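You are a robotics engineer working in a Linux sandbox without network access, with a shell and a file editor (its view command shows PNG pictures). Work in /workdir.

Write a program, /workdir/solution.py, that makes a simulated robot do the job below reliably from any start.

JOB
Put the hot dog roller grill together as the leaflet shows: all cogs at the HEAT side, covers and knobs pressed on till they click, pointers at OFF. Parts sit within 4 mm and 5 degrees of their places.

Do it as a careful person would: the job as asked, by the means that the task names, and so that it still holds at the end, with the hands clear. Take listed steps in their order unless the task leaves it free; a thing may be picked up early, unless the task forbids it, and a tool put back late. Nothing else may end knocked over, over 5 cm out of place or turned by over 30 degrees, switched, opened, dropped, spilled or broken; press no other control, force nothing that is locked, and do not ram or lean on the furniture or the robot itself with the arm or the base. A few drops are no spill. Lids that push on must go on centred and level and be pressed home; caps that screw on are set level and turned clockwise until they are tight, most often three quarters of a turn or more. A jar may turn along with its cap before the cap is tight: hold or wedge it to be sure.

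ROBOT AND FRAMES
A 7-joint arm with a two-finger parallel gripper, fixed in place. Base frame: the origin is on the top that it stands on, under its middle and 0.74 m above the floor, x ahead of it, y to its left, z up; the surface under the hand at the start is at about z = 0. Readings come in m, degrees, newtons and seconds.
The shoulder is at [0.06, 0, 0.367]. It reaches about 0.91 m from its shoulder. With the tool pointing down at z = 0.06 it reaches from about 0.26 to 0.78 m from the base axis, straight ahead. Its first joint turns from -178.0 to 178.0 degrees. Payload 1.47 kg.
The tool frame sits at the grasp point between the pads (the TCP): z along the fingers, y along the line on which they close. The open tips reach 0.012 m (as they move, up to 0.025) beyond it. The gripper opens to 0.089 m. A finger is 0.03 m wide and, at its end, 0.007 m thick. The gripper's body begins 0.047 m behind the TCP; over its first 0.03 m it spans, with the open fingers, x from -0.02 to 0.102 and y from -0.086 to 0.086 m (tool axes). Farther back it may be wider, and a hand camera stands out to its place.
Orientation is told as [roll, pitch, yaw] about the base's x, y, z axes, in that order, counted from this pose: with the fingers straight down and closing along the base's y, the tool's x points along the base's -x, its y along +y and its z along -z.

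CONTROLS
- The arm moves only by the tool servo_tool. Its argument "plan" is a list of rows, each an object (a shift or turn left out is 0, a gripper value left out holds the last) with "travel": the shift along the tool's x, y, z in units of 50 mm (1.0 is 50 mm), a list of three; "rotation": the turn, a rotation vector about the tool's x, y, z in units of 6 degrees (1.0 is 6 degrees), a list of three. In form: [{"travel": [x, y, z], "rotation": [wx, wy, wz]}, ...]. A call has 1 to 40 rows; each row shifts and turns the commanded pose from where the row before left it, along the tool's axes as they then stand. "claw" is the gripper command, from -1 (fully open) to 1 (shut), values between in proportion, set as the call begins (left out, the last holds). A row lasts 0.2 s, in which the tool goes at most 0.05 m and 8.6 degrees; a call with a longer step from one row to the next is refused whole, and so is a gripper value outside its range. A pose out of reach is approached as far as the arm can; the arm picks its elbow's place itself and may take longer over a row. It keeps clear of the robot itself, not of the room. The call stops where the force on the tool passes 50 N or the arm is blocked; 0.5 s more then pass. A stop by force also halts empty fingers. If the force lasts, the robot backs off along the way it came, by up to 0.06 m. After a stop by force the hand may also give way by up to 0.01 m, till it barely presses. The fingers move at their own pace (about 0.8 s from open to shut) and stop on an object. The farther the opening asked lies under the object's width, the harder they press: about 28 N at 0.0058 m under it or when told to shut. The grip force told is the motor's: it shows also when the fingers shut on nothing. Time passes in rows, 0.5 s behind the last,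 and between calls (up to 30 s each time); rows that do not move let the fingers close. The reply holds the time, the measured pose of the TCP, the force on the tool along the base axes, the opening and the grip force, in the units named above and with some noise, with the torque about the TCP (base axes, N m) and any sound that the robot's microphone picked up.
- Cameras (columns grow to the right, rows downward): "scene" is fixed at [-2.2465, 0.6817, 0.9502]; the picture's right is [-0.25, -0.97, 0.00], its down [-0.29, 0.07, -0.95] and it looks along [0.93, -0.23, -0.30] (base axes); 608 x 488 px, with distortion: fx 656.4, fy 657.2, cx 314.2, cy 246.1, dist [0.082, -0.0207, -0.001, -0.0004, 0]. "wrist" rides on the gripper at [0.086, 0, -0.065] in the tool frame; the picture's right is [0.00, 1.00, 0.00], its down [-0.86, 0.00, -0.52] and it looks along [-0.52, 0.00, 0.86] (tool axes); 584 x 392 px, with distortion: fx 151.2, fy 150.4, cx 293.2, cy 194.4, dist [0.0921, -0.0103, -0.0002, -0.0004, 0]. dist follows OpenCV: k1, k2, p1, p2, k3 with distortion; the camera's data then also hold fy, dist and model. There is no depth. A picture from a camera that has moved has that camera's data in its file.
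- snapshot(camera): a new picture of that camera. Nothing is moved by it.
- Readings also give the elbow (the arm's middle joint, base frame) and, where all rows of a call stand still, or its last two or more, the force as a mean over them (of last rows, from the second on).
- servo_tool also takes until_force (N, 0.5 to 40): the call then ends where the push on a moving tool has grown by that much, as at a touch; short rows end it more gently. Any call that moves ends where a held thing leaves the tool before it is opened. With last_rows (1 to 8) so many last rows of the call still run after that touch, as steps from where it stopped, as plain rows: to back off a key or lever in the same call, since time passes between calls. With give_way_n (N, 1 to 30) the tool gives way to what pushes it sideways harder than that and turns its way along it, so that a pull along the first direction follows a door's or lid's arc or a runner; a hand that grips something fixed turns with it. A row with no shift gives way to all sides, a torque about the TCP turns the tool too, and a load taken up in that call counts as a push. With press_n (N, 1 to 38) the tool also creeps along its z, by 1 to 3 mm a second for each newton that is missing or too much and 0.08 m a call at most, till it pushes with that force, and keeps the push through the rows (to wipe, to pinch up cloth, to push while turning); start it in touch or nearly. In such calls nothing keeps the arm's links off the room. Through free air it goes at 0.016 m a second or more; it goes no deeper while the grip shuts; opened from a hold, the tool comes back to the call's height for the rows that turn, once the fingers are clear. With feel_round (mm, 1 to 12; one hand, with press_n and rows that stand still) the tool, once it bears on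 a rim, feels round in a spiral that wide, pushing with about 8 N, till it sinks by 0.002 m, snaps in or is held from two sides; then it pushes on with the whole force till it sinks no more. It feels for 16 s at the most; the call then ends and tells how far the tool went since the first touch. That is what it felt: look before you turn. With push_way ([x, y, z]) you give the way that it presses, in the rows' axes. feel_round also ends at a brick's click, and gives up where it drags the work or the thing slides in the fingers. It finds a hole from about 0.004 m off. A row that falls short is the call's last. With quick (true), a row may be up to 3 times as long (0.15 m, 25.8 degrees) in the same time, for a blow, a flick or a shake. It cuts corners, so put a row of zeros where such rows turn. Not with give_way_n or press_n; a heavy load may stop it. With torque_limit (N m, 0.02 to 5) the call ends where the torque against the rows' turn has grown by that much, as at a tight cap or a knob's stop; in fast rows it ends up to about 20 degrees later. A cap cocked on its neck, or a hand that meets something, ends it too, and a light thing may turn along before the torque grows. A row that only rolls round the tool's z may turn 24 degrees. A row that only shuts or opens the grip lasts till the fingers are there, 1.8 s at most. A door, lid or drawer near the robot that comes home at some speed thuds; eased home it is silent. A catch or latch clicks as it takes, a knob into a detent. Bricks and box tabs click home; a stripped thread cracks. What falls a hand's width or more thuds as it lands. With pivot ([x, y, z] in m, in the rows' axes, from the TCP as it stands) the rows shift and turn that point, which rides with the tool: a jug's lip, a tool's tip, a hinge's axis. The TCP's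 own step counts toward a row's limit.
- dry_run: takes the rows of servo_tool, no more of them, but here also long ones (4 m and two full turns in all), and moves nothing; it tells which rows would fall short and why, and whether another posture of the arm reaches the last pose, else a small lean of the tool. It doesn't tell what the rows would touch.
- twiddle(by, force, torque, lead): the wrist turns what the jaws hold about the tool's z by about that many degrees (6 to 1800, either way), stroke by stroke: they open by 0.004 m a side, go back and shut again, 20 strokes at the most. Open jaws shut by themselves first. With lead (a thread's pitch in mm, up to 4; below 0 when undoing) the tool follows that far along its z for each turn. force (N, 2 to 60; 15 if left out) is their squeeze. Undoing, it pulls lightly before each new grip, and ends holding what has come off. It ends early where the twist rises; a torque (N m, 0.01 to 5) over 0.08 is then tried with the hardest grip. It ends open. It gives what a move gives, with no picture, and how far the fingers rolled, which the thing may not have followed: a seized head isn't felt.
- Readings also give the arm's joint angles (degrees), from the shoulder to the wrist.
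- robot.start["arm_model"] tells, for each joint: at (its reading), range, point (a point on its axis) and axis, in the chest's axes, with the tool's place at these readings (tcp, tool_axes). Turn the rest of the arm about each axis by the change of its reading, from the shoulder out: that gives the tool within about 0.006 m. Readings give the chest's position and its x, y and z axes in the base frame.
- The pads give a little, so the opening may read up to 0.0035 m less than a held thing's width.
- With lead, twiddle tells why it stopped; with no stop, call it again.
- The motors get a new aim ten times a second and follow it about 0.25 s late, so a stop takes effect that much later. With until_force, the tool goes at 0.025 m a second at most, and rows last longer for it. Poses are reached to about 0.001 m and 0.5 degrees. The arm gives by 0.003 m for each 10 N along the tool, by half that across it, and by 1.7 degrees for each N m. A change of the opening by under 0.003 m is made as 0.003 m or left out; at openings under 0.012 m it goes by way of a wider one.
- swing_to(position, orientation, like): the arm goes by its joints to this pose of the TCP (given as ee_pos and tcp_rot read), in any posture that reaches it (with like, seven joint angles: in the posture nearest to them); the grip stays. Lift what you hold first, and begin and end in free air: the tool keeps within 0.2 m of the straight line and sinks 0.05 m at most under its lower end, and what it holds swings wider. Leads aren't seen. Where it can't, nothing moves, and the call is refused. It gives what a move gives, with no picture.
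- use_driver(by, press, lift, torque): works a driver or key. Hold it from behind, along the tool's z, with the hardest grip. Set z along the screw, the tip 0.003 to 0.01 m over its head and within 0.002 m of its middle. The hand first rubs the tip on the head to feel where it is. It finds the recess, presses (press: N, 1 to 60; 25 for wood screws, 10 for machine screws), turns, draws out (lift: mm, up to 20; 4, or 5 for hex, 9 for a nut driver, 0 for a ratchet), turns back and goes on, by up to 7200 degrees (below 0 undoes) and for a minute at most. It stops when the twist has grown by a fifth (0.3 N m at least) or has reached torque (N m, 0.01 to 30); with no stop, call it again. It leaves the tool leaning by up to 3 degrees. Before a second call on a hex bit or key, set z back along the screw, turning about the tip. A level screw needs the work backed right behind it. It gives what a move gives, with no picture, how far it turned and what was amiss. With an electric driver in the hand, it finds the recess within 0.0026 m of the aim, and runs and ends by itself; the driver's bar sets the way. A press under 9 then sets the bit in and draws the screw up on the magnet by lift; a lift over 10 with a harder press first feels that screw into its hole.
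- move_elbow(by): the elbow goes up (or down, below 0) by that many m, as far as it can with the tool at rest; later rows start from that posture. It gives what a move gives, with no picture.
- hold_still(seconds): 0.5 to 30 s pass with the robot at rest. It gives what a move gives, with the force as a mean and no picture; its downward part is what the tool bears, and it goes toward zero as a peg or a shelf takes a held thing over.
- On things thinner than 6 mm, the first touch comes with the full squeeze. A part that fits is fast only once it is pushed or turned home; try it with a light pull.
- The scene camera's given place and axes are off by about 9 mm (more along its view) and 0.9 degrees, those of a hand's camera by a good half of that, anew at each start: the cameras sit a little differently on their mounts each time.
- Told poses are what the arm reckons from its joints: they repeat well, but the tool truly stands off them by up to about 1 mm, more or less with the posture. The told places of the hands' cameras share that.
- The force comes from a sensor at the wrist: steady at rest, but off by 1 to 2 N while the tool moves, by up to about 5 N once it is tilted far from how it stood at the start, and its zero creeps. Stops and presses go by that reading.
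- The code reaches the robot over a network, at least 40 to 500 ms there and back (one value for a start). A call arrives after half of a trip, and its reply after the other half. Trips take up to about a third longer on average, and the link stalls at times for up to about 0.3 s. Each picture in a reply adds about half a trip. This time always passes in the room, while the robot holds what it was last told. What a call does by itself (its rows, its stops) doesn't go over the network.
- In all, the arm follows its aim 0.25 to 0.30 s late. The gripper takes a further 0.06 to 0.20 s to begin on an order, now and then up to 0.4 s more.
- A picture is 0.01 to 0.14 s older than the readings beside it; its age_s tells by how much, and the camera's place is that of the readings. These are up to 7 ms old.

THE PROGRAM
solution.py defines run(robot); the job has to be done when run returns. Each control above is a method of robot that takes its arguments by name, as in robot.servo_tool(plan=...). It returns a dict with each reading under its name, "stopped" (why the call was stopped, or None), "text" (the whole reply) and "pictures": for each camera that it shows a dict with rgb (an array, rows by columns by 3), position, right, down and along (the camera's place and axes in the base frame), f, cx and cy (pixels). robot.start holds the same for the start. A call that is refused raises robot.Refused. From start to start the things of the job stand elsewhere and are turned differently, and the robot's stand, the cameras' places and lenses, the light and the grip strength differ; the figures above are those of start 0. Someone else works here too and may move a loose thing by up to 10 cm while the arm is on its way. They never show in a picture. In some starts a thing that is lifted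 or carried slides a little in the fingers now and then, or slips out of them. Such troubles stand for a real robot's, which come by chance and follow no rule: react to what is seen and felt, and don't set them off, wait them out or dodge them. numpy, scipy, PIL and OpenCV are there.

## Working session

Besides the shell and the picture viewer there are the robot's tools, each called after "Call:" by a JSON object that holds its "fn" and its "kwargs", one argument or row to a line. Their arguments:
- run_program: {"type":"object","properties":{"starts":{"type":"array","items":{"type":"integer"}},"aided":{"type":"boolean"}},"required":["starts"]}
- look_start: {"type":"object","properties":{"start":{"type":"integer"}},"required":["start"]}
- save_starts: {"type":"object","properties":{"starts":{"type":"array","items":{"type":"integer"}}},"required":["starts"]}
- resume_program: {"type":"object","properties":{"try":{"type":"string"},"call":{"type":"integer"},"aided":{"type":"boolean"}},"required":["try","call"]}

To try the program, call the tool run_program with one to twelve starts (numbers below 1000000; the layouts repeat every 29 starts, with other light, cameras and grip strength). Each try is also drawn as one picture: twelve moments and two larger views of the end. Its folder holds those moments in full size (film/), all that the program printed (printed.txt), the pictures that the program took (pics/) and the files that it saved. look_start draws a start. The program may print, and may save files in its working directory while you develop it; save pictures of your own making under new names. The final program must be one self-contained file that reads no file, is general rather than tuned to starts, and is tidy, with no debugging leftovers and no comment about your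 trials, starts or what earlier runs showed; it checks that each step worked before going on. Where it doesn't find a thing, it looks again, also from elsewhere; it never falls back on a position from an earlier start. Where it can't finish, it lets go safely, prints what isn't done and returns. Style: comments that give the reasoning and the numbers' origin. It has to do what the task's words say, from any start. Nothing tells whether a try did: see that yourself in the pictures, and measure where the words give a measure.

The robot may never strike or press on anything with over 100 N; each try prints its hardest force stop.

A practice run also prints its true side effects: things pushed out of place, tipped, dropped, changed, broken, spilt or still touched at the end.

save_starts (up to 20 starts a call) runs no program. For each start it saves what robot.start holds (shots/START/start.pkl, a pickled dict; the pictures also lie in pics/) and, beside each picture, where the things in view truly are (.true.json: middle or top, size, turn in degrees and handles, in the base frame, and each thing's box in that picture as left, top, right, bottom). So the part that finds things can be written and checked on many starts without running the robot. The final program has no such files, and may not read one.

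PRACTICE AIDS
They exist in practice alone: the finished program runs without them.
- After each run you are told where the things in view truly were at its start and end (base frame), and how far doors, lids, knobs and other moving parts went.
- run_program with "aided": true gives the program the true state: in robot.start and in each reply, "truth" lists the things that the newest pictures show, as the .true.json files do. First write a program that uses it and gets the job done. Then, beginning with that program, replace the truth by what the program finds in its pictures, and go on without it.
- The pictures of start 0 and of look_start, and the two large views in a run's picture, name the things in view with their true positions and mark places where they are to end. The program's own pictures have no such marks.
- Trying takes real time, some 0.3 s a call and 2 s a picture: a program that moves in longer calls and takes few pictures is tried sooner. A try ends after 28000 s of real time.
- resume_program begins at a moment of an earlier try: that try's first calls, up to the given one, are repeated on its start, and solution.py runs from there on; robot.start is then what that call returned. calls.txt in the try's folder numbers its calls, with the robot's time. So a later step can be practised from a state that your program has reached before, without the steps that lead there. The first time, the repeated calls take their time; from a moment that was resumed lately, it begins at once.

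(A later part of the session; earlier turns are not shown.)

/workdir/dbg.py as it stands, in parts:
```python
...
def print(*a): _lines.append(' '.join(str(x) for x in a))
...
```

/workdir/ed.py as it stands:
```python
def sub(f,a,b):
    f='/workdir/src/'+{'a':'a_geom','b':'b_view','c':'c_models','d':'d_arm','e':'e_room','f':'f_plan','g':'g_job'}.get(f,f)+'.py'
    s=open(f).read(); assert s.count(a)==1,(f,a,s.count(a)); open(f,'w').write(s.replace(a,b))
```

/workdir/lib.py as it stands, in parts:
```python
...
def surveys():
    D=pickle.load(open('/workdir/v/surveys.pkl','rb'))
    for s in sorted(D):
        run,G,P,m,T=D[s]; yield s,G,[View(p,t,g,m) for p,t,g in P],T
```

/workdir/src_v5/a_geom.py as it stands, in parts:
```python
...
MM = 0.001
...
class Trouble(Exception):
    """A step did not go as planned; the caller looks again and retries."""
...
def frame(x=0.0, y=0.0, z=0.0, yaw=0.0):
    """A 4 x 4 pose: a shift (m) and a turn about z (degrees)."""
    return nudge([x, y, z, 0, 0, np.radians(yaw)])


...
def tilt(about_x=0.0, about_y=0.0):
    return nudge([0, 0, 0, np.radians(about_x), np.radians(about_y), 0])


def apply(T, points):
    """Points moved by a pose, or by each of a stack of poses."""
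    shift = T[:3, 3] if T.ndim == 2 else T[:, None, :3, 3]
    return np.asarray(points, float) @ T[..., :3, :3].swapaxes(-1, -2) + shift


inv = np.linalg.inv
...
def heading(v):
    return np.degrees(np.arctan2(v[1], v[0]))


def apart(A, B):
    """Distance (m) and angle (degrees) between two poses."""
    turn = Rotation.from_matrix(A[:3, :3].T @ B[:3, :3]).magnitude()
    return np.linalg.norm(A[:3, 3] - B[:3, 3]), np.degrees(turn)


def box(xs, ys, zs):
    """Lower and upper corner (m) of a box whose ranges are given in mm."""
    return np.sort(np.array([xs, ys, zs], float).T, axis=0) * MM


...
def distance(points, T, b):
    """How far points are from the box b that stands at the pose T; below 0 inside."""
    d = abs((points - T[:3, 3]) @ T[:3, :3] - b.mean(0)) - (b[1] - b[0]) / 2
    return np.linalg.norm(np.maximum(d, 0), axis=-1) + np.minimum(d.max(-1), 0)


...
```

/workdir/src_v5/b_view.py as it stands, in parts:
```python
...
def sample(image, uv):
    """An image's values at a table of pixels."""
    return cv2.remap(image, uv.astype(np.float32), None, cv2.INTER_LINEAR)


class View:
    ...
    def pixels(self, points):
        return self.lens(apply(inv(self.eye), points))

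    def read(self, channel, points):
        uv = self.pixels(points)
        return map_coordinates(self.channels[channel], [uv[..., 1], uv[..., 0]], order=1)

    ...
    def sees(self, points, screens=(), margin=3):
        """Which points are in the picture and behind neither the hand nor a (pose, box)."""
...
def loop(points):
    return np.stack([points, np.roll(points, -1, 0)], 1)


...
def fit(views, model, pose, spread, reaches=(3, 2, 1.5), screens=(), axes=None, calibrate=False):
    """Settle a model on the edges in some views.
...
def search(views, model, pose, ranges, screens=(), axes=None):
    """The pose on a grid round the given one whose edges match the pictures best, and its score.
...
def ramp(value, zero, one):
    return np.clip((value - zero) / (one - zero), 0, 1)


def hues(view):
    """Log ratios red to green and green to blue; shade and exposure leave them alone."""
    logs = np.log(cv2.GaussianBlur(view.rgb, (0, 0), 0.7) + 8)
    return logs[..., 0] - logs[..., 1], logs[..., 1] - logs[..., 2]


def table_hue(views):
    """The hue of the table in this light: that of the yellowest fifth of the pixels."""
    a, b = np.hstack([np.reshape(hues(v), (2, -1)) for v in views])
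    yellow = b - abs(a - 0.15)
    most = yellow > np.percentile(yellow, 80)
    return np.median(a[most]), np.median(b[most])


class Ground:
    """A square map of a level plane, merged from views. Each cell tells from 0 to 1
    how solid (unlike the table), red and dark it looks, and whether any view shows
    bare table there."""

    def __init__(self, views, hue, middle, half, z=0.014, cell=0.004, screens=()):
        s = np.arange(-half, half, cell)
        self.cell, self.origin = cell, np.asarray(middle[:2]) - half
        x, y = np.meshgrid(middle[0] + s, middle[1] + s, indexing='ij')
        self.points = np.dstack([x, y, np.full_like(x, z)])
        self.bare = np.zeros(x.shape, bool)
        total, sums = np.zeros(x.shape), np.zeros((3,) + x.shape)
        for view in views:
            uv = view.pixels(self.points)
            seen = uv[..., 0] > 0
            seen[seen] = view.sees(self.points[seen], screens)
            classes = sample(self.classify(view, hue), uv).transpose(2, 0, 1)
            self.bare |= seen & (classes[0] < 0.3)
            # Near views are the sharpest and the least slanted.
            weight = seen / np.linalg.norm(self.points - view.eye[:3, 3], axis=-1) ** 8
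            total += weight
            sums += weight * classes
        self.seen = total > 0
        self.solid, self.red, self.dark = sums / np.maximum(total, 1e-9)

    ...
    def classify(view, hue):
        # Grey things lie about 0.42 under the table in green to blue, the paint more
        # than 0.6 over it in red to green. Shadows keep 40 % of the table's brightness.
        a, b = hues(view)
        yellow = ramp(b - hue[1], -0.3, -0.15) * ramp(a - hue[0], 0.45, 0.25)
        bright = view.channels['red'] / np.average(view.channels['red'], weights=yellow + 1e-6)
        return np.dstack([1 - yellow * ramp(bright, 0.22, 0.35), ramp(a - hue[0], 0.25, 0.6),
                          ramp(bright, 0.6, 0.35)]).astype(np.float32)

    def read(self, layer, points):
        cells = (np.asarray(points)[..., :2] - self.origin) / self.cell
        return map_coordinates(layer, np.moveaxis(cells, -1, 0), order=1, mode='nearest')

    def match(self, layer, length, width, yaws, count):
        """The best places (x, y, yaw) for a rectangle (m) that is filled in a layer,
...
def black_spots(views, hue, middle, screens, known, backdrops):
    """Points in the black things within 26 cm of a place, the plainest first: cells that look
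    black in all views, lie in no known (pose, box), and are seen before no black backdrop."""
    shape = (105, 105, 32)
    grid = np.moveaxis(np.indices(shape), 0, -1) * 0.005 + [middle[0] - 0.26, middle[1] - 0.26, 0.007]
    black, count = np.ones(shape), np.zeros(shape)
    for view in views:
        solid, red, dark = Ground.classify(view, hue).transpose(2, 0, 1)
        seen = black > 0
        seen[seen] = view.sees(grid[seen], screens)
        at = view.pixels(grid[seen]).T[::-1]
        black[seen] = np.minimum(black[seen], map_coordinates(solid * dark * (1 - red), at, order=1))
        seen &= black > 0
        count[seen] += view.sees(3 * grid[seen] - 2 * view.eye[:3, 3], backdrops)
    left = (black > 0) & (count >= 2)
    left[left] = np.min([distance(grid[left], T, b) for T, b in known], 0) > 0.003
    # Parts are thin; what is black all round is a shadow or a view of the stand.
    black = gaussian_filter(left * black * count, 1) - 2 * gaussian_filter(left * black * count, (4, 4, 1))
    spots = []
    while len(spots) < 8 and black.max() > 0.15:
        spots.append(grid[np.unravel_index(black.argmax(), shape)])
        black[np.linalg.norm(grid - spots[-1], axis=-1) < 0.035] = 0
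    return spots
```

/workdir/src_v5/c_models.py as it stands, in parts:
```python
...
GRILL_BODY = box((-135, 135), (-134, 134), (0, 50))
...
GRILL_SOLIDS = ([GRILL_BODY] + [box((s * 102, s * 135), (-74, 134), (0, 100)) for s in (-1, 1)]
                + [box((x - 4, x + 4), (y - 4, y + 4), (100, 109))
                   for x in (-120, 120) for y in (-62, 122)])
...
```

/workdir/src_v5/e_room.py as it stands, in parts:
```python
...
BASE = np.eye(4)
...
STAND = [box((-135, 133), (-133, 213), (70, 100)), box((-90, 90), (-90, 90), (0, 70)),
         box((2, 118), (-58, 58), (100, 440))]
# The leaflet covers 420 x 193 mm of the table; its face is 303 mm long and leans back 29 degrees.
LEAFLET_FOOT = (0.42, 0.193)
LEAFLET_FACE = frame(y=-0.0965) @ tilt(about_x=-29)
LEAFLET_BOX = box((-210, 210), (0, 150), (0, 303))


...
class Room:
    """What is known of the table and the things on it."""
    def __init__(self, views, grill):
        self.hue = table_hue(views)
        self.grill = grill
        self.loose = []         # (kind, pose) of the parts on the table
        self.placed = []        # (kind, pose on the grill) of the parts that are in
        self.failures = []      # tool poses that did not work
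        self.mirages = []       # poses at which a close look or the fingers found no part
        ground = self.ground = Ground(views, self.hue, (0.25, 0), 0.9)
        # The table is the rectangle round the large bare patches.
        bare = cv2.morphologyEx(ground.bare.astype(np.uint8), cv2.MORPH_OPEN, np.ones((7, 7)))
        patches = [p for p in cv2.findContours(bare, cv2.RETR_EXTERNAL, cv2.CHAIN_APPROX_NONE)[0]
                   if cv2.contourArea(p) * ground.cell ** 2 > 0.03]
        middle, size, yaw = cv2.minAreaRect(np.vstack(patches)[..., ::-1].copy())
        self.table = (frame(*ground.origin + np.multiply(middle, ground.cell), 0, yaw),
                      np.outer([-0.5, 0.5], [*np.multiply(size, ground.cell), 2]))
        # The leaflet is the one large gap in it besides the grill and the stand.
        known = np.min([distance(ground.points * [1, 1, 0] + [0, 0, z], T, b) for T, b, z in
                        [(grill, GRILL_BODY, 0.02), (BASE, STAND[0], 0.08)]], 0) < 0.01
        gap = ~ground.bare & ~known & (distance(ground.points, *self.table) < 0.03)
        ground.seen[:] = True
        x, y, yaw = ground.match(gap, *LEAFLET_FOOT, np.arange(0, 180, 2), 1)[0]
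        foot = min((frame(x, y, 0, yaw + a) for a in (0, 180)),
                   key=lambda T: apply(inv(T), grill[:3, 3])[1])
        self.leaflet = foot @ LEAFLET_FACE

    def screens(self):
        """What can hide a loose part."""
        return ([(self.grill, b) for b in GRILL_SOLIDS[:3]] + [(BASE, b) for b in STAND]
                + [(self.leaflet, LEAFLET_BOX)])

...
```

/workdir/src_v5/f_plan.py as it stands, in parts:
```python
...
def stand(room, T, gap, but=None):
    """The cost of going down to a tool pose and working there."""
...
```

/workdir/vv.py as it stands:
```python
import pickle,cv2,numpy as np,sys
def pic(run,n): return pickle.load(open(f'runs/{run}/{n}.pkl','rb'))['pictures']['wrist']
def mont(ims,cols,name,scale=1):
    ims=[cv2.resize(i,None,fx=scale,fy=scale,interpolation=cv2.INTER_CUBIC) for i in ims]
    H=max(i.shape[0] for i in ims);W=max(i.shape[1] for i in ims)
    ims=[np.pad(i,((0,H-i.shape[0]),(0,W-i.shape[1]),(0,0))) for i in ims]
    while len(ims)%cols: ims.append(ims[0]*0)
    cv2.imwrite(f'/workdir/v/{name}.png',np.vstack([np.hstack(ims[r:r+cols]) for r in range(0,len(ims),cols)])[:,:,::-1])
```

```bash
cd /workdir && cat > t40.py <<'E'
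from lib import *
import time
LEAFLET_FACE = frame(0,-0.0965,0.004) @ tilt(about_x=-30)
def leaflet_edges(M):
    return [('any',loop(apply(LEAFLET_FACE,np.array([(-210,0,0),(210,0,0),(210,0,303),(-210,0,303)])*MM)),8*MM,[])]
for s,G,S,T in surveys():
    t=[t for t in T if t['name']=='grill leaflet'][0]
    F=frame(*t['centre'][:2],0,t['yaw'])
    hue=table_hue(S); ground=Ground(S,hue,(0.25,0),0.9); t0=time.time()
    known = np.min([distance(ground.points * [1, 1, 0] + [0, 0, z], T_, b) for T_, b, z in [(G, GRILL_BODY, 0.02), (BASE, STAND[0], 0.08)]], 0) < 0.01
    gap=~ground.bare&~known
    ground.seen[:]=True
    out=[]
    for x,y,yaw in ground.match(gap,*LEAFLET_FOOT,np.arange(0,180,3),5):
        foot=min((frame(x,y,0,yaw+a) for a in (0,180)),key=lambda T: apply(inv(T),G[:3,3])[1])
        d0=(inv(F)@foot)
        screens=[(G,b) for b in GRILL_SOLIDS[:3]]
        foot=search(S,leaflet_edges,foot,{0:(60,4),1:(24,4),5:(6,1)},screens)[0]
        foot,sh=fit(S,leaflet_edges,foot,(5,5,2,0,0,2),(4,3,2,1.5),screens)
        d=(inv(F)@foot)
        out.append(f'{_}' if 0 else f'({d0[0,3]*1000:.0f},{d0[1,3]*1000:.0f},{heading(d0[:,0]):.0f}->{d[0,3]*1000:.0f},{d[1,3]*1000:.0f},{heading(d[:,0]):.0f} {sh:.2f})')
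    print(s,*out,f'{time.time()-t0:.1f}s',flush=True)
E
python3 t40.py
```

```text
2 (4,-4,-0->-1,-0,-0 0.98) (-84,-787,180->-41,-788,-180 0.52) (402,186,-0->426,195,1 0.50) (634,-86,-93->658,-131,-99 0.20) (450,-779,-177->429,-788,-180 0.61) 1.7s
30 (-3,1,1->-1,0,-0 0.93) (719,-347,-92->744,-375,-89 0.88) (719,-122,-89->740,-183,-89 0.68) (715,-567,-92->747,-507,-89 0.84) (322,-257,-98->288,-301,-105 0.14) 1.9s
33 (3,-6,1->0,-1,0 0.91) (414,-306,-173->419,-299,-170 0.13) (-749,-122,7->-794,-149,12 0.03) (-683,-557,-173->-628,-525,-173 0.06) (-625,-437,97->-640,-418,97 0.82) 1.7s
35 (2,-2,2->-0,-1,-0 0.95) (303,-340,-94->282,-375,-100 0.14) (720,-337,-94->726,-340,-94 0.65) (-661,-365,86->-669,-388,86 0.64) (183,-452,173->159,-451,165 0.35) 1.9s
36 (0,-6,1->-0,-1,-0 0.97) (667,-370,-92->693,-390,-89 0.91) (666,-134,-89->689,-193,-89 0.69) (662,-591,-92->696,-536,-89 0.75) (106,108,-86->121,127,-79 0.26) 1.8s
39 (-2,-4,0->-1,-0,-0 0.93) (106,109,-87->86,60,-92 0.19) (430,180,-3->475,185,-1 0.48) (293,-385,-102->271,-398,-95 0.12) (753,13,-138->789,15,-143 0.19) 2.0s
44 (-698,-351,89->-712,-411,89 0.78) (-0,-3,2->1,1,-0 0.89) (-702,-571,89->-714,-511,89 0.68) (300,-240,-118->292,-306,-113 0.27) (-665,-23,-1->-725,-48,-7 0.09) 1.8s
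50 (3,-0,-0->-0,-0,-0 0.98) (613,-208,-81->629,-153,-77 0.04) (249,-350,-102->219,-402,-95 0.08) (32,-755,177->19,-756,177 0.53) (631,135,-3->651,134,2 0.06) 1.8s
54 (-1,-1,3->0,0,0 0.95) (455,194,-0->413,205,0 0.45) (704,59,-132->736,62,-129 0.17) (316,-391,-81->325,-390,-76 0.12) (333,-776,180->342,-780,-180 0.72) 1.7s
57 (1,-4,3->-2,-1,-0 0.97) (197,-324,-90->205,-316,-85 0.19) (529,-164,-102->564,-123,-101 0.09) (-39,-784,180->-23,-789,-180 0.56) (-439,196,-0->-493,198,0 0.71) 1.9s
62 (2,-2,1->0,-1,0 0.92) (342,-343,-77->306,-308,-83 0.18) (718,-156,-83->728,-154,-83 0.59) (-620,-513,97->-635,-455,97 0.83) (-201,-776,-167->-202,-794,-173 0.54) 1.8s
64 (-2,-2,2->0,0,-0 0.92) (301,-424,-88->269,-421,-84 0.13) (-291,-699,86->-277,-659,80 0.23) (432,184,-4->408,182,-4 0.49) (360,-789,176->371,-799,176 0.51) 1.7s
65 (0,-6,1->0,-1,-0 0.93) (666,-130,-89->688,-153,-89 0.84) (666,-362,-92->693,-392,-89 0.83) (446,-774,-179->419,-777,-179 0.62) (662,-583,-92->695,-524,-89 0.74) 1.7s
66 (-1,-2,-0->0,1,-0 0.91) (735,2,-0->779,-22,5 0.04) (279,-422,-93->304,-451,-91 0.28) (187,-754,177->212,-764,180 0.63) (-669,-114,90->-681,-91,90 0.75) 1.8s
70 (1,-1,-0->-0,0,-0 0.91) (477,-365,-177->439,-373,-172 0.34) (-655,-41,-0->-690,-25,5 0.11) (385,-225,-96->404,-205,-90 0.12) (-567,-357,90->-574,-408,90 0.71) 1.8s
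76 (-627,-378,93->-650,-358,91 0.68) (-7,-2,3->-6,4,1 0.59) (-603,-134,78->-652,-187,91 0.79) (-627,-602,90->-653,-542,89 0.37) (-167,-770,-177->-163,-778,-179 0.59) 1.7s
87 (-1,-1,3->-1,-0,0 0.94) (448,188,3->411,196,0 0.48) (-24,-788,180->-2,-789,-180 0.44) (106,112,-87->134,76,-80 0.18) (208,-788,180->174,-789,-180 0.57) 1.9s
88 (719,-122,-89->741,-182,-89 0.75) (719,-355,-92->745,-382,-89 0.90) (-3,-3,-2->-1,-0,-0 0.91) (326,-257,-98->294,-298,-103 0.11) (715,-575,-89->748,-523,-89 0.83) 1.8s
92 (-0,-2,3->-1,-0,0 0.94) (288,-234,-105->280,-183,-107 0.15) (276,-778,180->285,-788,180 0.63) (-684,-270,90->-697,-281,90 0.67) (688,-454,-90->695,-443,-90 0.69) 1.9s
93 (2,-2,2->-0,-1,-0 0.93) (305,-480,-34->286,-434,-34 0.37) (-369,-658,-151->-304,-650,-145 0.13) (-659,-337,86->-670,-399,86 0.69) (710,-481,-94->715,-493,-94 0.59) 1.6s
119 (-5,-2,-1->-1,-0,-0 0.95) (103,106,-85->130,76,-79 0.23) (674,-179,-76->633,-126,-74 0.04) (331,-343,-82->304,-286,-88 0.11) (22,-782,-178->78,-788,-178 0.47) 2.0s
125 (0,-3,2->-0,-0,0 0.91) (309,-364,-76->340,-386,-79 0.19) (-85,-778,-178->-23,-783,-177 0.33) (699,-423,-88->704,-369,-88 0.80) (-678,-171,92->-693,-142,92 0.67) 1.8s
127 (-1,-5,3->-1,-0,0 0.96) (271,-333,-93->249,-370,-98 0.10) (-411,190,-0->-427,193,0 0.67) (-145,-783,180->-153,-790,180 0.62) (-654,-36,120->-704,4,114 0.22) 1.8s
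129 (-1,-8,-1->0,-1,0 0.89) (-726,-515,179->-760,-530,174 0.08) (-656,-405,89->-664,-454,89 0.75) (327,-438,-88->312,-396,-89 0.13) (712,-428,-94->726,-389,-91 0.65) 1.9s
130 (-717,-325,88->-739,-387,88 0.94) (3,2,-2->1,1,-0 0.91) (-709,-105,88->-729,-167,88 0.60) (-720,-545,91->-742,-483,88 0.88) (-268,-781,178->-281,-783,178 0.67) 1.7s
132 (2,4,-0->-0,-2,0 0.91) (-622,-168,87->-598,-175,94 0.02) (278,-324,-90->260,-327,-87 0.10) (-622,-456,93->-612,-477,89 0.02) (686,-48,-90->692,-107,-90 0.67) 1.8s
133 (-1,-3,2->0,-0,-0 0.89) (282,-308,-100->273,-331,-90 0.34) (109,111,-88->94,66,-85 0.23) (241,-551,-94->215,-604,-91 0.20) (-708,-411,89->-712,-461,89 0.68) 2.0s
135 (-0,0,-1->-1,-1,0 0.90) (320,-206,-94->339,-190,-91 0.25) (324,-454,-88->341,-396,-88 0.24) (692,-448,-94->704,-442,-91 0.62) (-680,-456,89->-687,-457,89 0.71) 1.9s
136 (-1,-1,3->-1,-1,1 0.93) (310,-227,-111->303,-295,-105 0.18) (36,-767,180->43,-771,-180 0.44) (291,-767,180->250,-772,-180 0.63) (-674,-199,90->-686,-198,90 0.59) 2.0s
138 (1,-1,-0->-0,-1,-0 0.76) (261,-405,-96->236,-413,-90 0.13) (725,-5,-0->664,15,-6 0.14) (181,-757,180->184,-764,-180 0.55) (-683,-177,90->-693,-188,90 0.63) 1.8s
142 (-0,-1,-1->1,0,-0 0.94) (274,-362,-100->274,-394,-94 0.18) (106,109,-85->123,123,-84 0.23) (126,-787,176->143,-798,179 0.63) (-719,-140,89->-729,-111,89 0.72) 2.0s
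143 (0,2,-1->0,0,-0 0.89) (282,-331,-91->255,-353,-88 0.14) (-683,-190,89->-694,-124,89 0.65) (684,-254,-91->692,-305,-91 0.87) (94,108,-79->110,85,-74 0.19) 2.0s
149 (-2,-2,1->-0,-1,0 0.96) (342,-343,-77->310,-304,-84 0.20) (-620,-513,97->-633,-472,97 0.72) (710,-52,-83->718,-61,-83 0.64) (-204,-785,-170->-257,-801,-173 0.72) 1.9s
150 (-0,-2,3->-1,-0,0 0.93) (224,-838,-87->252,-898,-90 0.81) (288,-230,-105->282,-174,-108 0.13) (-688,-426,87->-695,-439,90 0.60) (332,-738,180->331,-770,176 0.25) 1.8s
151 (2,2,-1->-0,-0,-0 0.96) (302,-348,-91->284,-394,-85 0.19) (719,-349,-94->725,-357,-94 0.64) (364,-785,173->330,-798,176 0.48) (420,185,-4->484,178,-4 0.63) 1.8s
164 (-0,-4,2->-0,-0,0 0.92) (320,-210,-94->300,-267,-100 0.12) (-749,-39,-1->-755,-19,-8 0.13) (-679,-420,89->-686,-457,89 0.67) (698,-344,-91->704,-344,-91 0.57) 1.9s
172 (-4,-2,-1->-2,-0,-0 0.92) (410,-797,179->397,-798,179 0.68) (87,-1000,-88->93,-941,-86 0.24) (-186,-779,179->-129,-780,177 0.19) (282,-331,-91->253,-358,-90 0.13) 2.0s
```

```bash
cd /workdir && cat > t40.py <<'E'
from lib import *
import time
LEAFLET_FACE = frame(0,-0.0965,0.004) @ tilt(about_x=-30)
def leaflet_edges(M):
    return [('any',loop(apply(LEAFLET_FACE,np.array([(-210,0,0),(210,0,0),(210,0,303),(-210,0,303)])*MM)),8*MM,[])]
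def table(ground,mask,k=7):
    bare = cv2.morphologyEx(mask.astype(np.uint8), cv2.MORPH_OPEN, np.ones((k, k)))
    patches = [p for p in cv2.findContours(bare, cv2.RETR_EXTERNAL, cv2.CHAIN_APPROX_NONE)[0] if cv2.contourArea(p) * ground.cell ** 2 > 0.03]
    middle, size, yaw = cv2.minAreaRect(np.vstack(patches)[..., ::-1].copy())
    return 'x'.join(f'{x*ground.cell:.2f}' for x in sorted(size))
for s,G,S,T in surveys():
    t=[t for t in T if t['name']=='grill leaflet'][0]
    F=frame(*t['centre'][:2],0,t['yaw'])
    hue=table_hue(S); ground=Ground(S,hue,(0.25,0),0.9); t0=time.time()
    out=[table(ground,ground.bare)]
    B=np.full(ground.bare.shape,-1.0)
    for v in S:
        uv=v.pixels(ground.points); seen=v.sees(ground.points); a,b=hues(v)
        B=np.maximum(B,np.where(seen,sample((b-hue[1]-np.abs(a-hue[0])).astype(np.float32),uv),-1))
    out+=[table(ground,ground.bare&(B>th)) for th in (-0.2,-0.15,-0.1)]+[np.round(hue,2)]
    known = np.min([distance(ground.points * [1, 1, 0] + [0, 0, z], T_, b) for T_, b, z in [(G, GRILL_BODY, 0.02), (BASE, STAND[0], 0.08)]], 0) < 0.01
    gap=~ground.bare&~known
    ground.seen[:]=True
    for x,y,yaw in ground.match(gap,*LEAFLET_FOOT,np.arange(0,180,3),8):
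        foot=min((frame(x,y,0,yaw+a) for a in (0,180)),key=lambda T: apply(inv(T),G[:3,3])[1])
        screens=[(G,b) for b in GRILL_SOLIDS[:3]]
        foot,sc=search(S,leaflet_edges,foot,{0:(24,4),1:(16,4),5:(4,1)},screens)
        out.append(('*' if apart(F,foot)[0]<0.02 else '')+f'{sc:.0f}')
    print(s,*out,f'{time.time()-t0:.1f}s',flush=True)
E
python3 t40.py
```

```text
2 0.80x1.17 0.79x1.17 0.79x1.17 0.78x1.18 [0.19 0.52] *783 149 74 1 232 71 117 298 2.4s
30 0.78x1.18 0.78x1.18 0.78x1.17 0.78x1.17 [0.18 0.51] *732 169 134 117 82 152 135 300 2.4s
33 0.79x1.19 0.78x1.18 0.78x1.18 0.78x1.18 [0.17 0.53] *829 42 4 4 375 63 164 3 2.4s
35 0.78x1.19 0.78x1.19 0.78x1.19 0.77x1.18 [0.17 0.52] *869 69 232 311 67 276 78 137 2.3s
36 0.82x1.17 0.79x1.17 0.78x1.17 0.78x1.17 [0.17 0.54] *890 74 90 73 97 113 259 332 2.4s
39 0.79x1.18 0.79x1.18 0.79x1.18 0.78x1.18 [0.15 0.51] *704 99 119 110 10 250 319 200 2.5s
44 0.79x1.18 0.78x1.18 0.78x1.18 0.78x1.17 [0.18 0.52] 240 *599 238 71 0 81 268 48 2.3s
50 0.79x1.17 0.79x1.17 0.79x1.17 0.78x1.17 [0.17 0.53] *668 6 51 302 5 71 79 217 2.3s
54 0.79x1.19 0.79x1.19 0.78x1.18 0.78x1.19 [0.12 0.46] *706 65 7 70 305 145 85 181 2.4s
57 0.80x1.17 0.79x1.17 0.79x1.17 0.78x1.16 [0.15 0.5 ] *635 123 18 323 214 205 404 64 2.4s
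62 0.79x1.18 0.78x1.18 0.78x1.18 0.78x1.18 [0.19 0.51] *871 56 258 346 168 135 24 4 2.4s
64 0.78x1.19 0.78x1.18 0.78x1.18 0.77x1.18 [0.17 0.52] *755 99 25 129 82 248 264 304 2.4s
65 1.03x1.18 0.80x1.18 0.78x1.18 0.78x1.18 [0.15 0.51] *736 120 71 246 32 87 46 95 2.4s
66 0.79x1.18 0.78x1.18 0.78x1.18 0.78x1.18 [0.18 0.51] *597 0 94 208 293 269 93 114 2.3s
70 0.78x1.20 0.78x1.19 0.78x1.18 0.77x1.18 [0.15 0.48] *803 69 4 62 396 96 118 183 2.6s
76 0.81x1.21 0.79x1.21 0.78x1.21 0.78x1.20 [0.15 0.48] 124 *648 27 123 290 120 23 77 2.5s
87 0.79x1.18 0.79x1.18 0.79x1.18 0.78x1.19 [0.16 0.52] *682 96 226 96 309 73 156 238 2.5s
88 0.79x1.18 0.79x1.18 0.78x1.18 0.78x1.17 [0.21 0.59] 103 81 *620 74 46 29 138 273 2.3s
92 0.79x1.18 0.78x1.19 0.78x1.18 0.78x1.17 [0.13 0.52] *740 73 218 342 262 293 118 216 2.5s
93 0.78x1.19 0.78x1.19 0.77x1.18 0.77x1.18 [0.19 0.5 ] *829 52 9 296 161 216 134 68 2.5s
119 0.79x1.18 0.79x1.17 0.78x1.18 0.78x1.17 [0.15 0.44] *734 114 4 82 194 188 330 54 2.5s
125 0.79x1.18 0.79x1.18 0.78x1.18 0.78x1.17 [0.18 0.54] *716 67 71 256 307 162 320 73 2.3s
127 0.80x1.17 0.79x1.17 0.79x1.17 0.79x1.17 [0.15 0.55] *659 115 95 347 20 127 6 164 2.3s
129 0.79x1.19 0.79x1.19 0.78x1.18 0.77x1.18 [0.13 0.43] *820 6 421 67 183 242 35 116 2.4s
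130 0.83x1.19 0.79x1.19 0.79x1.18 0.78x1.18 [0.09 0.41] 287 *702 135 268 310 116 74 78 2.5s
132 0.82x1.22 0.79x1.17 0.78x1.18 0.78x1.17 [0.2  0.48] *671 4 89 13 179 439 95 83 2.3s
133 0.87x1.19 0.79x1.19 0.78x1.19 0.78x1.18 [0.18 0.47] *767 123 90 48 354 140 297 58 2.3s
135 0.81x1.18 0.79x1.18 0.78x1.18 0.78x1.18 [0.14 0.46] *852 130 111 178 249 6 159 78 2.4s
136 0.79x1.18 0.79x1.18 0.78x1.18 0.78x1.18 [0.12 0.51] *788 84 251 319 262 214 113 123 2.5s
138 0.78x1.18 0.78x1.18 0.78x1.18 0.78x1.18 [0.16 0.51] *620 139 1 239 349 308 119 134 2.5s
142 0.79x1.18 0.79x1.18 0.78x1.18 0.78x1.18 [0.17 0.54] *730 103 94 237 238 74 261 23 2.4s
143 0.79x1.18 0.79x1.18 0.78x1.18 0.78x1.18 [0.19 0.52] *703 141 249 284 118 72 35 291 2.5s
149 0.78x1.19 0.78x1.19 0.78x1.18 0.77x1.18 [0.15 0.53] *873 62 309 239 166 9 135 4 2.6s
150 0.92x1.19 0.78x1.19 0.78x1.18 0.78x1.18 [0.12 0.45] *772 53 73 242 20 12 212 137 2.5s
151 0.78x1.19 0.78x1.18 0.78x1.19 0.78x1.18 [0.18 0.54] *760 105 271 148 173 345 363 53 2.4s
164 0.78x1.19 0.78x1.18 0.78x1.18 0.78x1.18 [0.15 0.53] *935 97 5 397 220 106 320 202 2.5s
172 1.18x1.42 0.79x1.18 0.78x1.18 0.78x1.18 [0.1  0.41] *683 338 96 34 144 156 196 104 2.5s
```

```bash
cd /workdir && cat > /tmp/p.py <<'E'
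from ed import sub
sub('b','''    """A square map of a level plane, merged from views. Each cell tells from 0 to 1
    how solid (unlike the table), red and dark it looks, and whether any view shows
    bare table there."""''','''    """A square map of a level plane, merged from views. Each cell tells from 0 to 1
    how solid (unlike the table), red and dark it looks, and whether any view shows
    bare table there, in light or in shade, or plain table of its very hue."""''')
sub('b','''        self.bare = np.zeros(x.shape, bool)
''','''        self.bare, self.plain = np.zeros((2,) + x.shape, bool)
''')
sub('b','''            self.bare |= seen & (classes[0] < 0.3)
''','''            self.bare |= seen & (classes[0] < 0.3)
            self.plain |= seen & (classes[0] < 0.3) & (classes[3] > 0.5)
''')
sub('b','sums += weight * classes\n','sums += weight * classes[:3]\n')
sub('b','''        # Grey things lie about 0.42 under the table in green to blue, the paint more
        # than 0.6 over it in red to green. Shadows keep 40 % of the table's brightness.''','''        # Grey things lie about 0.42 under the table in green to blue, a wooden wall 0.2 or
        # more, and the paint over 0.6 above it in red to green. Shadows keep 40 % of the
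        # table's brightness.''')
sub('b','''                          ramp(bright, 0.6, 0.35)]).astype(np.float32)''','''                          ramp(bright, 0.6, 0.35), b - hue[1] - abs(a - hue[0]) > -0.12]).astype(np.float32)''')
sub('b','solid, red, dark = Ground.classify','solid, red, dark, _ = Ground.classify')
sub('e','''# The leaflet covers 420 x 193 mm of the table; its face is 303 mm long and leans back 29 degrees.
LEAFLET_FOOT = (0.42, 0.193)
LEAFLET_FACE = frame(y=-0.0965) @ tilt(about_x=-29)
LEAFLET_BOX = box((-210, 210), (0, 150), (0, 303))
''','''# The leaflet covers 420 x 193 mm of the table; its face is 303 mm long and leans back 30 degrees.
LEAFLET_FOOT = (0.42, 0.193)
LEAFLET_FACE = frame(y=-0.0965, z=0.004) @ tilt(about_x=-30)
LEAFLET_BOX = box((-210, 210), (0, 150), (0, 303))


def leaflet_edges(to_camera):
    face = np.array([(-210, 0, 0), (210, 0, 0), (210, 0, 303), (-210, 0, 303)]) * MM
    return [('any', loop(apply(LEAFLET_FACE, face)), 8 * MM, [])]


def find_table(ground):
    """The table as (pose, box): the rectangle round the large plain patches."""
    plain = cv2.morphologyEx(ground.plain.astype(np.uint8), cv2.MORPH_OPEN, np.ones((7, 7)))
    patches = [p for p in cv2.findContours(plain, cv2.RETR_EXTERNAL, cv2.CHAIN_APPROX_NONE)[0]
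               if cv2.contourArea(p) * ground.cell ** 2 > 0.03]
    if not patches:
        raise Trouble('the table is not to be seen')
    middle, size, yaw = cv2.minAreaRect(np.vstack(patches)[..., ::-1].copy())
    return (frame(*ground.origin + np.multiply(middle, ground.cell), 0, yaw),
            np.outer([-0.5, 0.5], [*np.multiply(size, ground.cell), 2]))


def find_leaflet(views, ground, grill):
    """The pose of the leaflet's face, which looks toward the grill. It stands in one of the
    large gaps in the bare table, besides those of the grill and the robot's stand."""
    known = np.min([distance(ground.points * [1, 1, 0] + [0, 0, z], T, b) for T, b, z in
                    [(grill, GRILL_BODY, 0.02), (BASE, STAND[0], 0.08)]], 0) < 0.01
    screens, tries = [(grill, b) for b in GRILL_SOLIDS[:3]], []
    for x, y, yaw in ground.match(~ground.bare & ~known, *LEAFLET_FOOT, np.arange(0, 180, 3), 8):
        foot = min((frame(x, y, 0, yaw + a) for a in (0, 180)), key=lambda T: apply(inv(T), grill[:3, 3])[1])
        tries.append(search(views, leaflet_edges, foot, {0: (24, 4), 1: (16, 4), 5: (4, 1)}, screens))
    foot, _ = max(tries, key=second, default=(grill, 0))
    foot, share = fit(views, leaflet_edges, foot, (5, 5, 2, 0, 0, 2), (4, 3, 2, 1.5), screens)
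    if share < 0.45:
        raise Trouble('the leaflet is not to be seen')
    return foot @ LEAFLET_FACE
''')
s=open('src/e_room.py').read()
i=s.index("        ground = self.ground = Ground(views, self.hue"); j=s.index("    def screens(self)")
s=s[:i]+'''        self.ground = Ground(views, self.hue, (0.25, 0), 0.9)
        self.ground.seen[:] = True      # what wasn't seen is not bare
        self.table = find_table(self.ground)
        self.ground.bare &= distance(self.ground.points, *self.table) < 0
        self.leaflet = find_leaflet(views, self.ground, grill)

'''+s[j:]
open('src/e_room.py','w').write(s)
E
python3 /tmp/p.py; cat > t41.py <<'E'
from lib import *
for s,G,S,T in surveys():
    t=[t for t in T if t['name']=='grill leaflet'][0]
    F=frame(*t['centre'][:2],0,t['yaw'])
    room=Room(S,G); print(s,np.round(apart(room.leaflet,F@LEAFLET_FACE),3),room.table[1][1,:2].round(3),end='; ',flush=True)
E
python3 t41.py; echo; grep -n -B22 -A6 -m1 "fell short" runs/039_start125/trace.txt | cut -c1-330
```

```text
2 [0.002 0.181] [0.393 0.586]; 30 [0.002 0.075] [0.586 0.39 ]; 33 [0.002 0.234] [0.388 0.59 ]; 35 [0.001 0.113] [0.387 0.592]; 36 [0.002 0.253] [0.586 0.39 ]; 39 [0.002 0.179] [0.392 0.59 ]; 44 [0.002 0.412] [0.586 0.39 ]; 50 [0.003 0.215] [0.587 0.391]; 54 [0.003 0.091] [0.391 0.592]; 57 [0.002 0.042] [0.584 0.394]; 62 [0.002 0.21 ] [0.59 0.39]; 64 [0.001 0.092] [0.388 0.59 ]; 65 [0.002 0.372] [0.592 0.389]; 66 [0.002 0.185] [0.591 0.39 ]; 70 [0.003 0.09 ] [0.388 0.592]; 76 [0.006 1.073] [0.39  0.603]; 87 [0.003 0.044] [0.391 0.594]; 88 [0.002 0.131] [0.39  0.588]; 92 [0.001 0.144] [0.39  0.589]; 93 [0.001 0.113] [0.588 0.386]; 119 [0.002 0.271] [0.587 0.391]; 125 [0.002 0.431] [0.588 0.39 ]; 127 [0.003 0.131] [0.584 0.395]; 129 [0.001 0.318] [0.388 0.592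]; 130 [0.003 0.477] [0.588 0.392]; 132 [0.003 0.044] [0.391 0.586]; 133 [0.    0.134] [0.59 0.39]; 135 [0.001 0.217] [0.39  0.592]; 136 [0.002 0.568] [0.392 0.59 ]; 138 [0.001 0.197] [0.59  0.388]; 142 [0.002 0.394] [0.39  0.588]; 143 [0.003 0.249] [0.588 0.39 ]; 149 [0.001 0.295] [0.388 0.591]; 150 [0.001 0.128] [0.59  0.388]; 151 [0.001 0.111] [0.388 0.591]; 164 [0.002 0.149] [0.388 0.591]; 172 [0.003 0.155] [0.59 0.39]; 
447-  #333 swing  t558 [196.1 -288.1 166.1] [0.1 -17.2 152.5] F[0.4 -0.2 -0.1] M[0.03 0.04 -0.03] g30.0 q[-59 -1 -0 146 -12 50 -23]  
448-  #334 swing  t559 [166.9 -225.8 165.3] [0.2 -17.0 136.6] F[0.3 -0.3 -0.1] M[0.04 0.04 -0.01] g30.0 q[-69 -12 8 158 -5 50 -14]  
449-  #335 swing  t560 [192.6 -123.4 165.3] [0.0 -17.0 158.4] F[0.1 0.1 -0.2] M[-0.02 -0.01 0.00] g30.0 q[-42 -28 5 171 -3 53 -14]  
450-  #336 swing  t562 [192.6 -123.5 165.3] [-0.2 -17.0 158.5] F[0.2 0.0 -0.2] M[-0.01 0.02 -0.01] g30.0 q[-31 -28 -8 171 -10 54 -9]  
451-  #337 swing  t563 [192.7 -123.4 165.3] [-0.2 -17.0 158.5] F[0.1 0.0 -0.2] M[-0.02 0.00 -0.01] g30.0 q[-22 -29 -20 170 -17 55 -4]  
452-  #338 swing  t564 [192.7 -123.4 165.4] [-0.2 -17.0 158.5] F[0.2 -0.2 0.0] M[0.01 0.02 -0.01] g30.0 q[-13 -31 -29 170 -22 56 0]  
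453-  #339 swing  t565 [192.7 -123.4 165.4] [-0.2 -16.9 158.5] F[0.3 0.0 -0.1] M[-0.01 0.04 0.00] g30.0 q[-7 -33 -36 170 -27 58 4]  
454-  #340 servo plan=6 t566 [164.3 -40.5 165.4] [0.0 -17.0 -179.7] F[0.3 -0.3 -0.2] M[0.03 0.02 -0.03] g30.0 q[15 -62 -43 181 -39 78 14]  
455-  #341 servo plan=8 until=8 t569 [163.8 -40.5 137.8] [-0.1 -16.9 -179.8] F[0.4 -0.1 0.0] M[0.01 0.04 0.00] g30.0 q[25 -65 -64 181 -57 80 24]  
456-  #342 snap
457-  grip [ 0.  0. -0.] [ 0. -0. -0.] 1.0 TRUE[-0.8 0.5 -0.7] yaw-0.2 tilt0
458-  local grill [-0.4  0.1 -0.2] 0.12 0.85 113
459-  #343 servo plan=3 t570 [164.0 -40.5 134.8] [0.0 -17.0 -179.8] F[0.2 -0.1 -0.2] M[0.00 0.02 -0.01] g30.0 q[26 -65 -66 181 -59 80 24]  
460-  #344 servo plan=30 until=6 give_=2 t575 [164.8 -40.0 91.4] [-0.1 -16.9 -179.8] F[0.3 0.2 0.0] M[0.02 -0.03 -0.02] g29.7 q[36 -51 -84 180 -73 66 30] stopped in row 24: TOUCH 
461-  touch at [-0.1  0.5  6.5] 0.3
462-  #345 servo plan=10 press=14 push_=[0.29070219359825233, 0.001669953889132568, 0.956812126747551] give_=3 t578 [165.7 -39.0 84.6] [-0.1 -17.1 -179.8] F[0.5 1.0 13.5] M[0.02 0.13 -0.04] g29.7 q[39 -49 -88 179 -75 63 31]  {'heard': 'snap'}
463-  #346 servo plan=1 claw=0.1 t580 [165.7 -39.0 84.6] [-0.1 -17.1 -179.9] F[0.4 -0.1 -0.2] M[0.00 0.05 -0.01] g39.6 q[39 -49 -88 179 -75 63 31]  
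464-  #347 servo plan=7 t582 [164.2 -39.6 127.0] [-0.1 -17.1 -179.9] F[0.3 0.0 0.0] M[-0.02 0.04 -0.01] g39.6 q[27 -62 -68 181 -60 76 25]  
465-  #348 servo plan=4 t583 [165.3 -39.5 137.6] [-2.2 -21.9 -179.1] F[0.2 0.0 0.1] M[-0.01 0.02 -0.02] g39.6 q[34 -58 -69 176 -54 78 25]  {'out of reach, approached as far as the arm can': "row 2 (row 2: the arm would meet the robot's body; short by 0.009 m and 5.0 degrees)"}
466-  #349 move_ by=-0.08 t584 [165.1 -39.3 137.6] [-2.2 -21.9 -179.2] F[0.4 -0.3 -0.2] M[0.04 0.06 -0.02] g39.6 q[40 -74 -78 175 -62 92 32]  
467-  #350 servo plan=3 t585 [165.2 -39.4 137.6] [-2.2 -21.9 -179.1] F[0.4 -0.3 -0.1] M[0.03 0.04 -0.02] g39.6 q[40 -74 -78 175 -62 92 32]  {'out of reach, approached as far as the arm can': "row 1 (row 1: the arm would meet the robot's body; short by 0.009 m and 5.0 degrees)"}
468-  #351 move_ by=-0.08 t586 [165.2 -39.3 137.6] [-2.2 -21.9 -179.1] F[0.3 -0.1 -0.1] M[0.02 0.03 -0.01] g39.6 q[40 -74 -78 175 -62 92 32]  {'out of reach, approached as far as the arm can': 'row 1'}
469:Trouble with the control knob: the arm fell short.
470-== control knob 9
471-  #352 servo plan=4 t587 [165.2 -39.4 137.6] [-2.2 -21.9 -179.1] F[0.4 -0.3 -0.2] M[0.03 0.05 -0.02] g39.6 q[40 -74 -78 175 -62 92 32]  {'out of reach, approached as far as the arm can': "row 1 (row 1: the arm would meet the robot's body; short by 0.01 m and 5.0 degrees)"}
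472-  #353 move_ by=-0.08 t588 [165.2 -39.4 137.6] [-2.2 -21.9 -179.1] F[0.4 -0.3 -0.1] M[0.03 0.05 -0.02] g39.6 q[40 -74 -78 175 -62 92 32]  {'out of reach, approached as far as the arm can': 'row 1'}
473-  #354 servo plan=4 t589 [165.2 -39.4 137.6] [-2.2 -21.9 -179.1] F[0.2 -0.3 -0.1] M[0.03 0.03 -0.02] g39.6 q[40 -74 -78 175 -62 92 32]  {'out of reach, approached as far as the arm can': "row 1 (row 1: the arm would meet the robot's body; short by 0.01 m and 5.0 degrees)"}
474-  #355 move_ by=-0.08 t590 [165.2 -39.3 137.6] [-2.2 -21.9 -179.1] F[0.3 -0.2 0.0] M[0.02 0.03 -0.02] g39.6 q[40 -74 -78 175 -62 92 32]  {'out of reach, approached as far as the arm can': 'row 1'}
475-Trouble with the control knob: the arm fell short.
```

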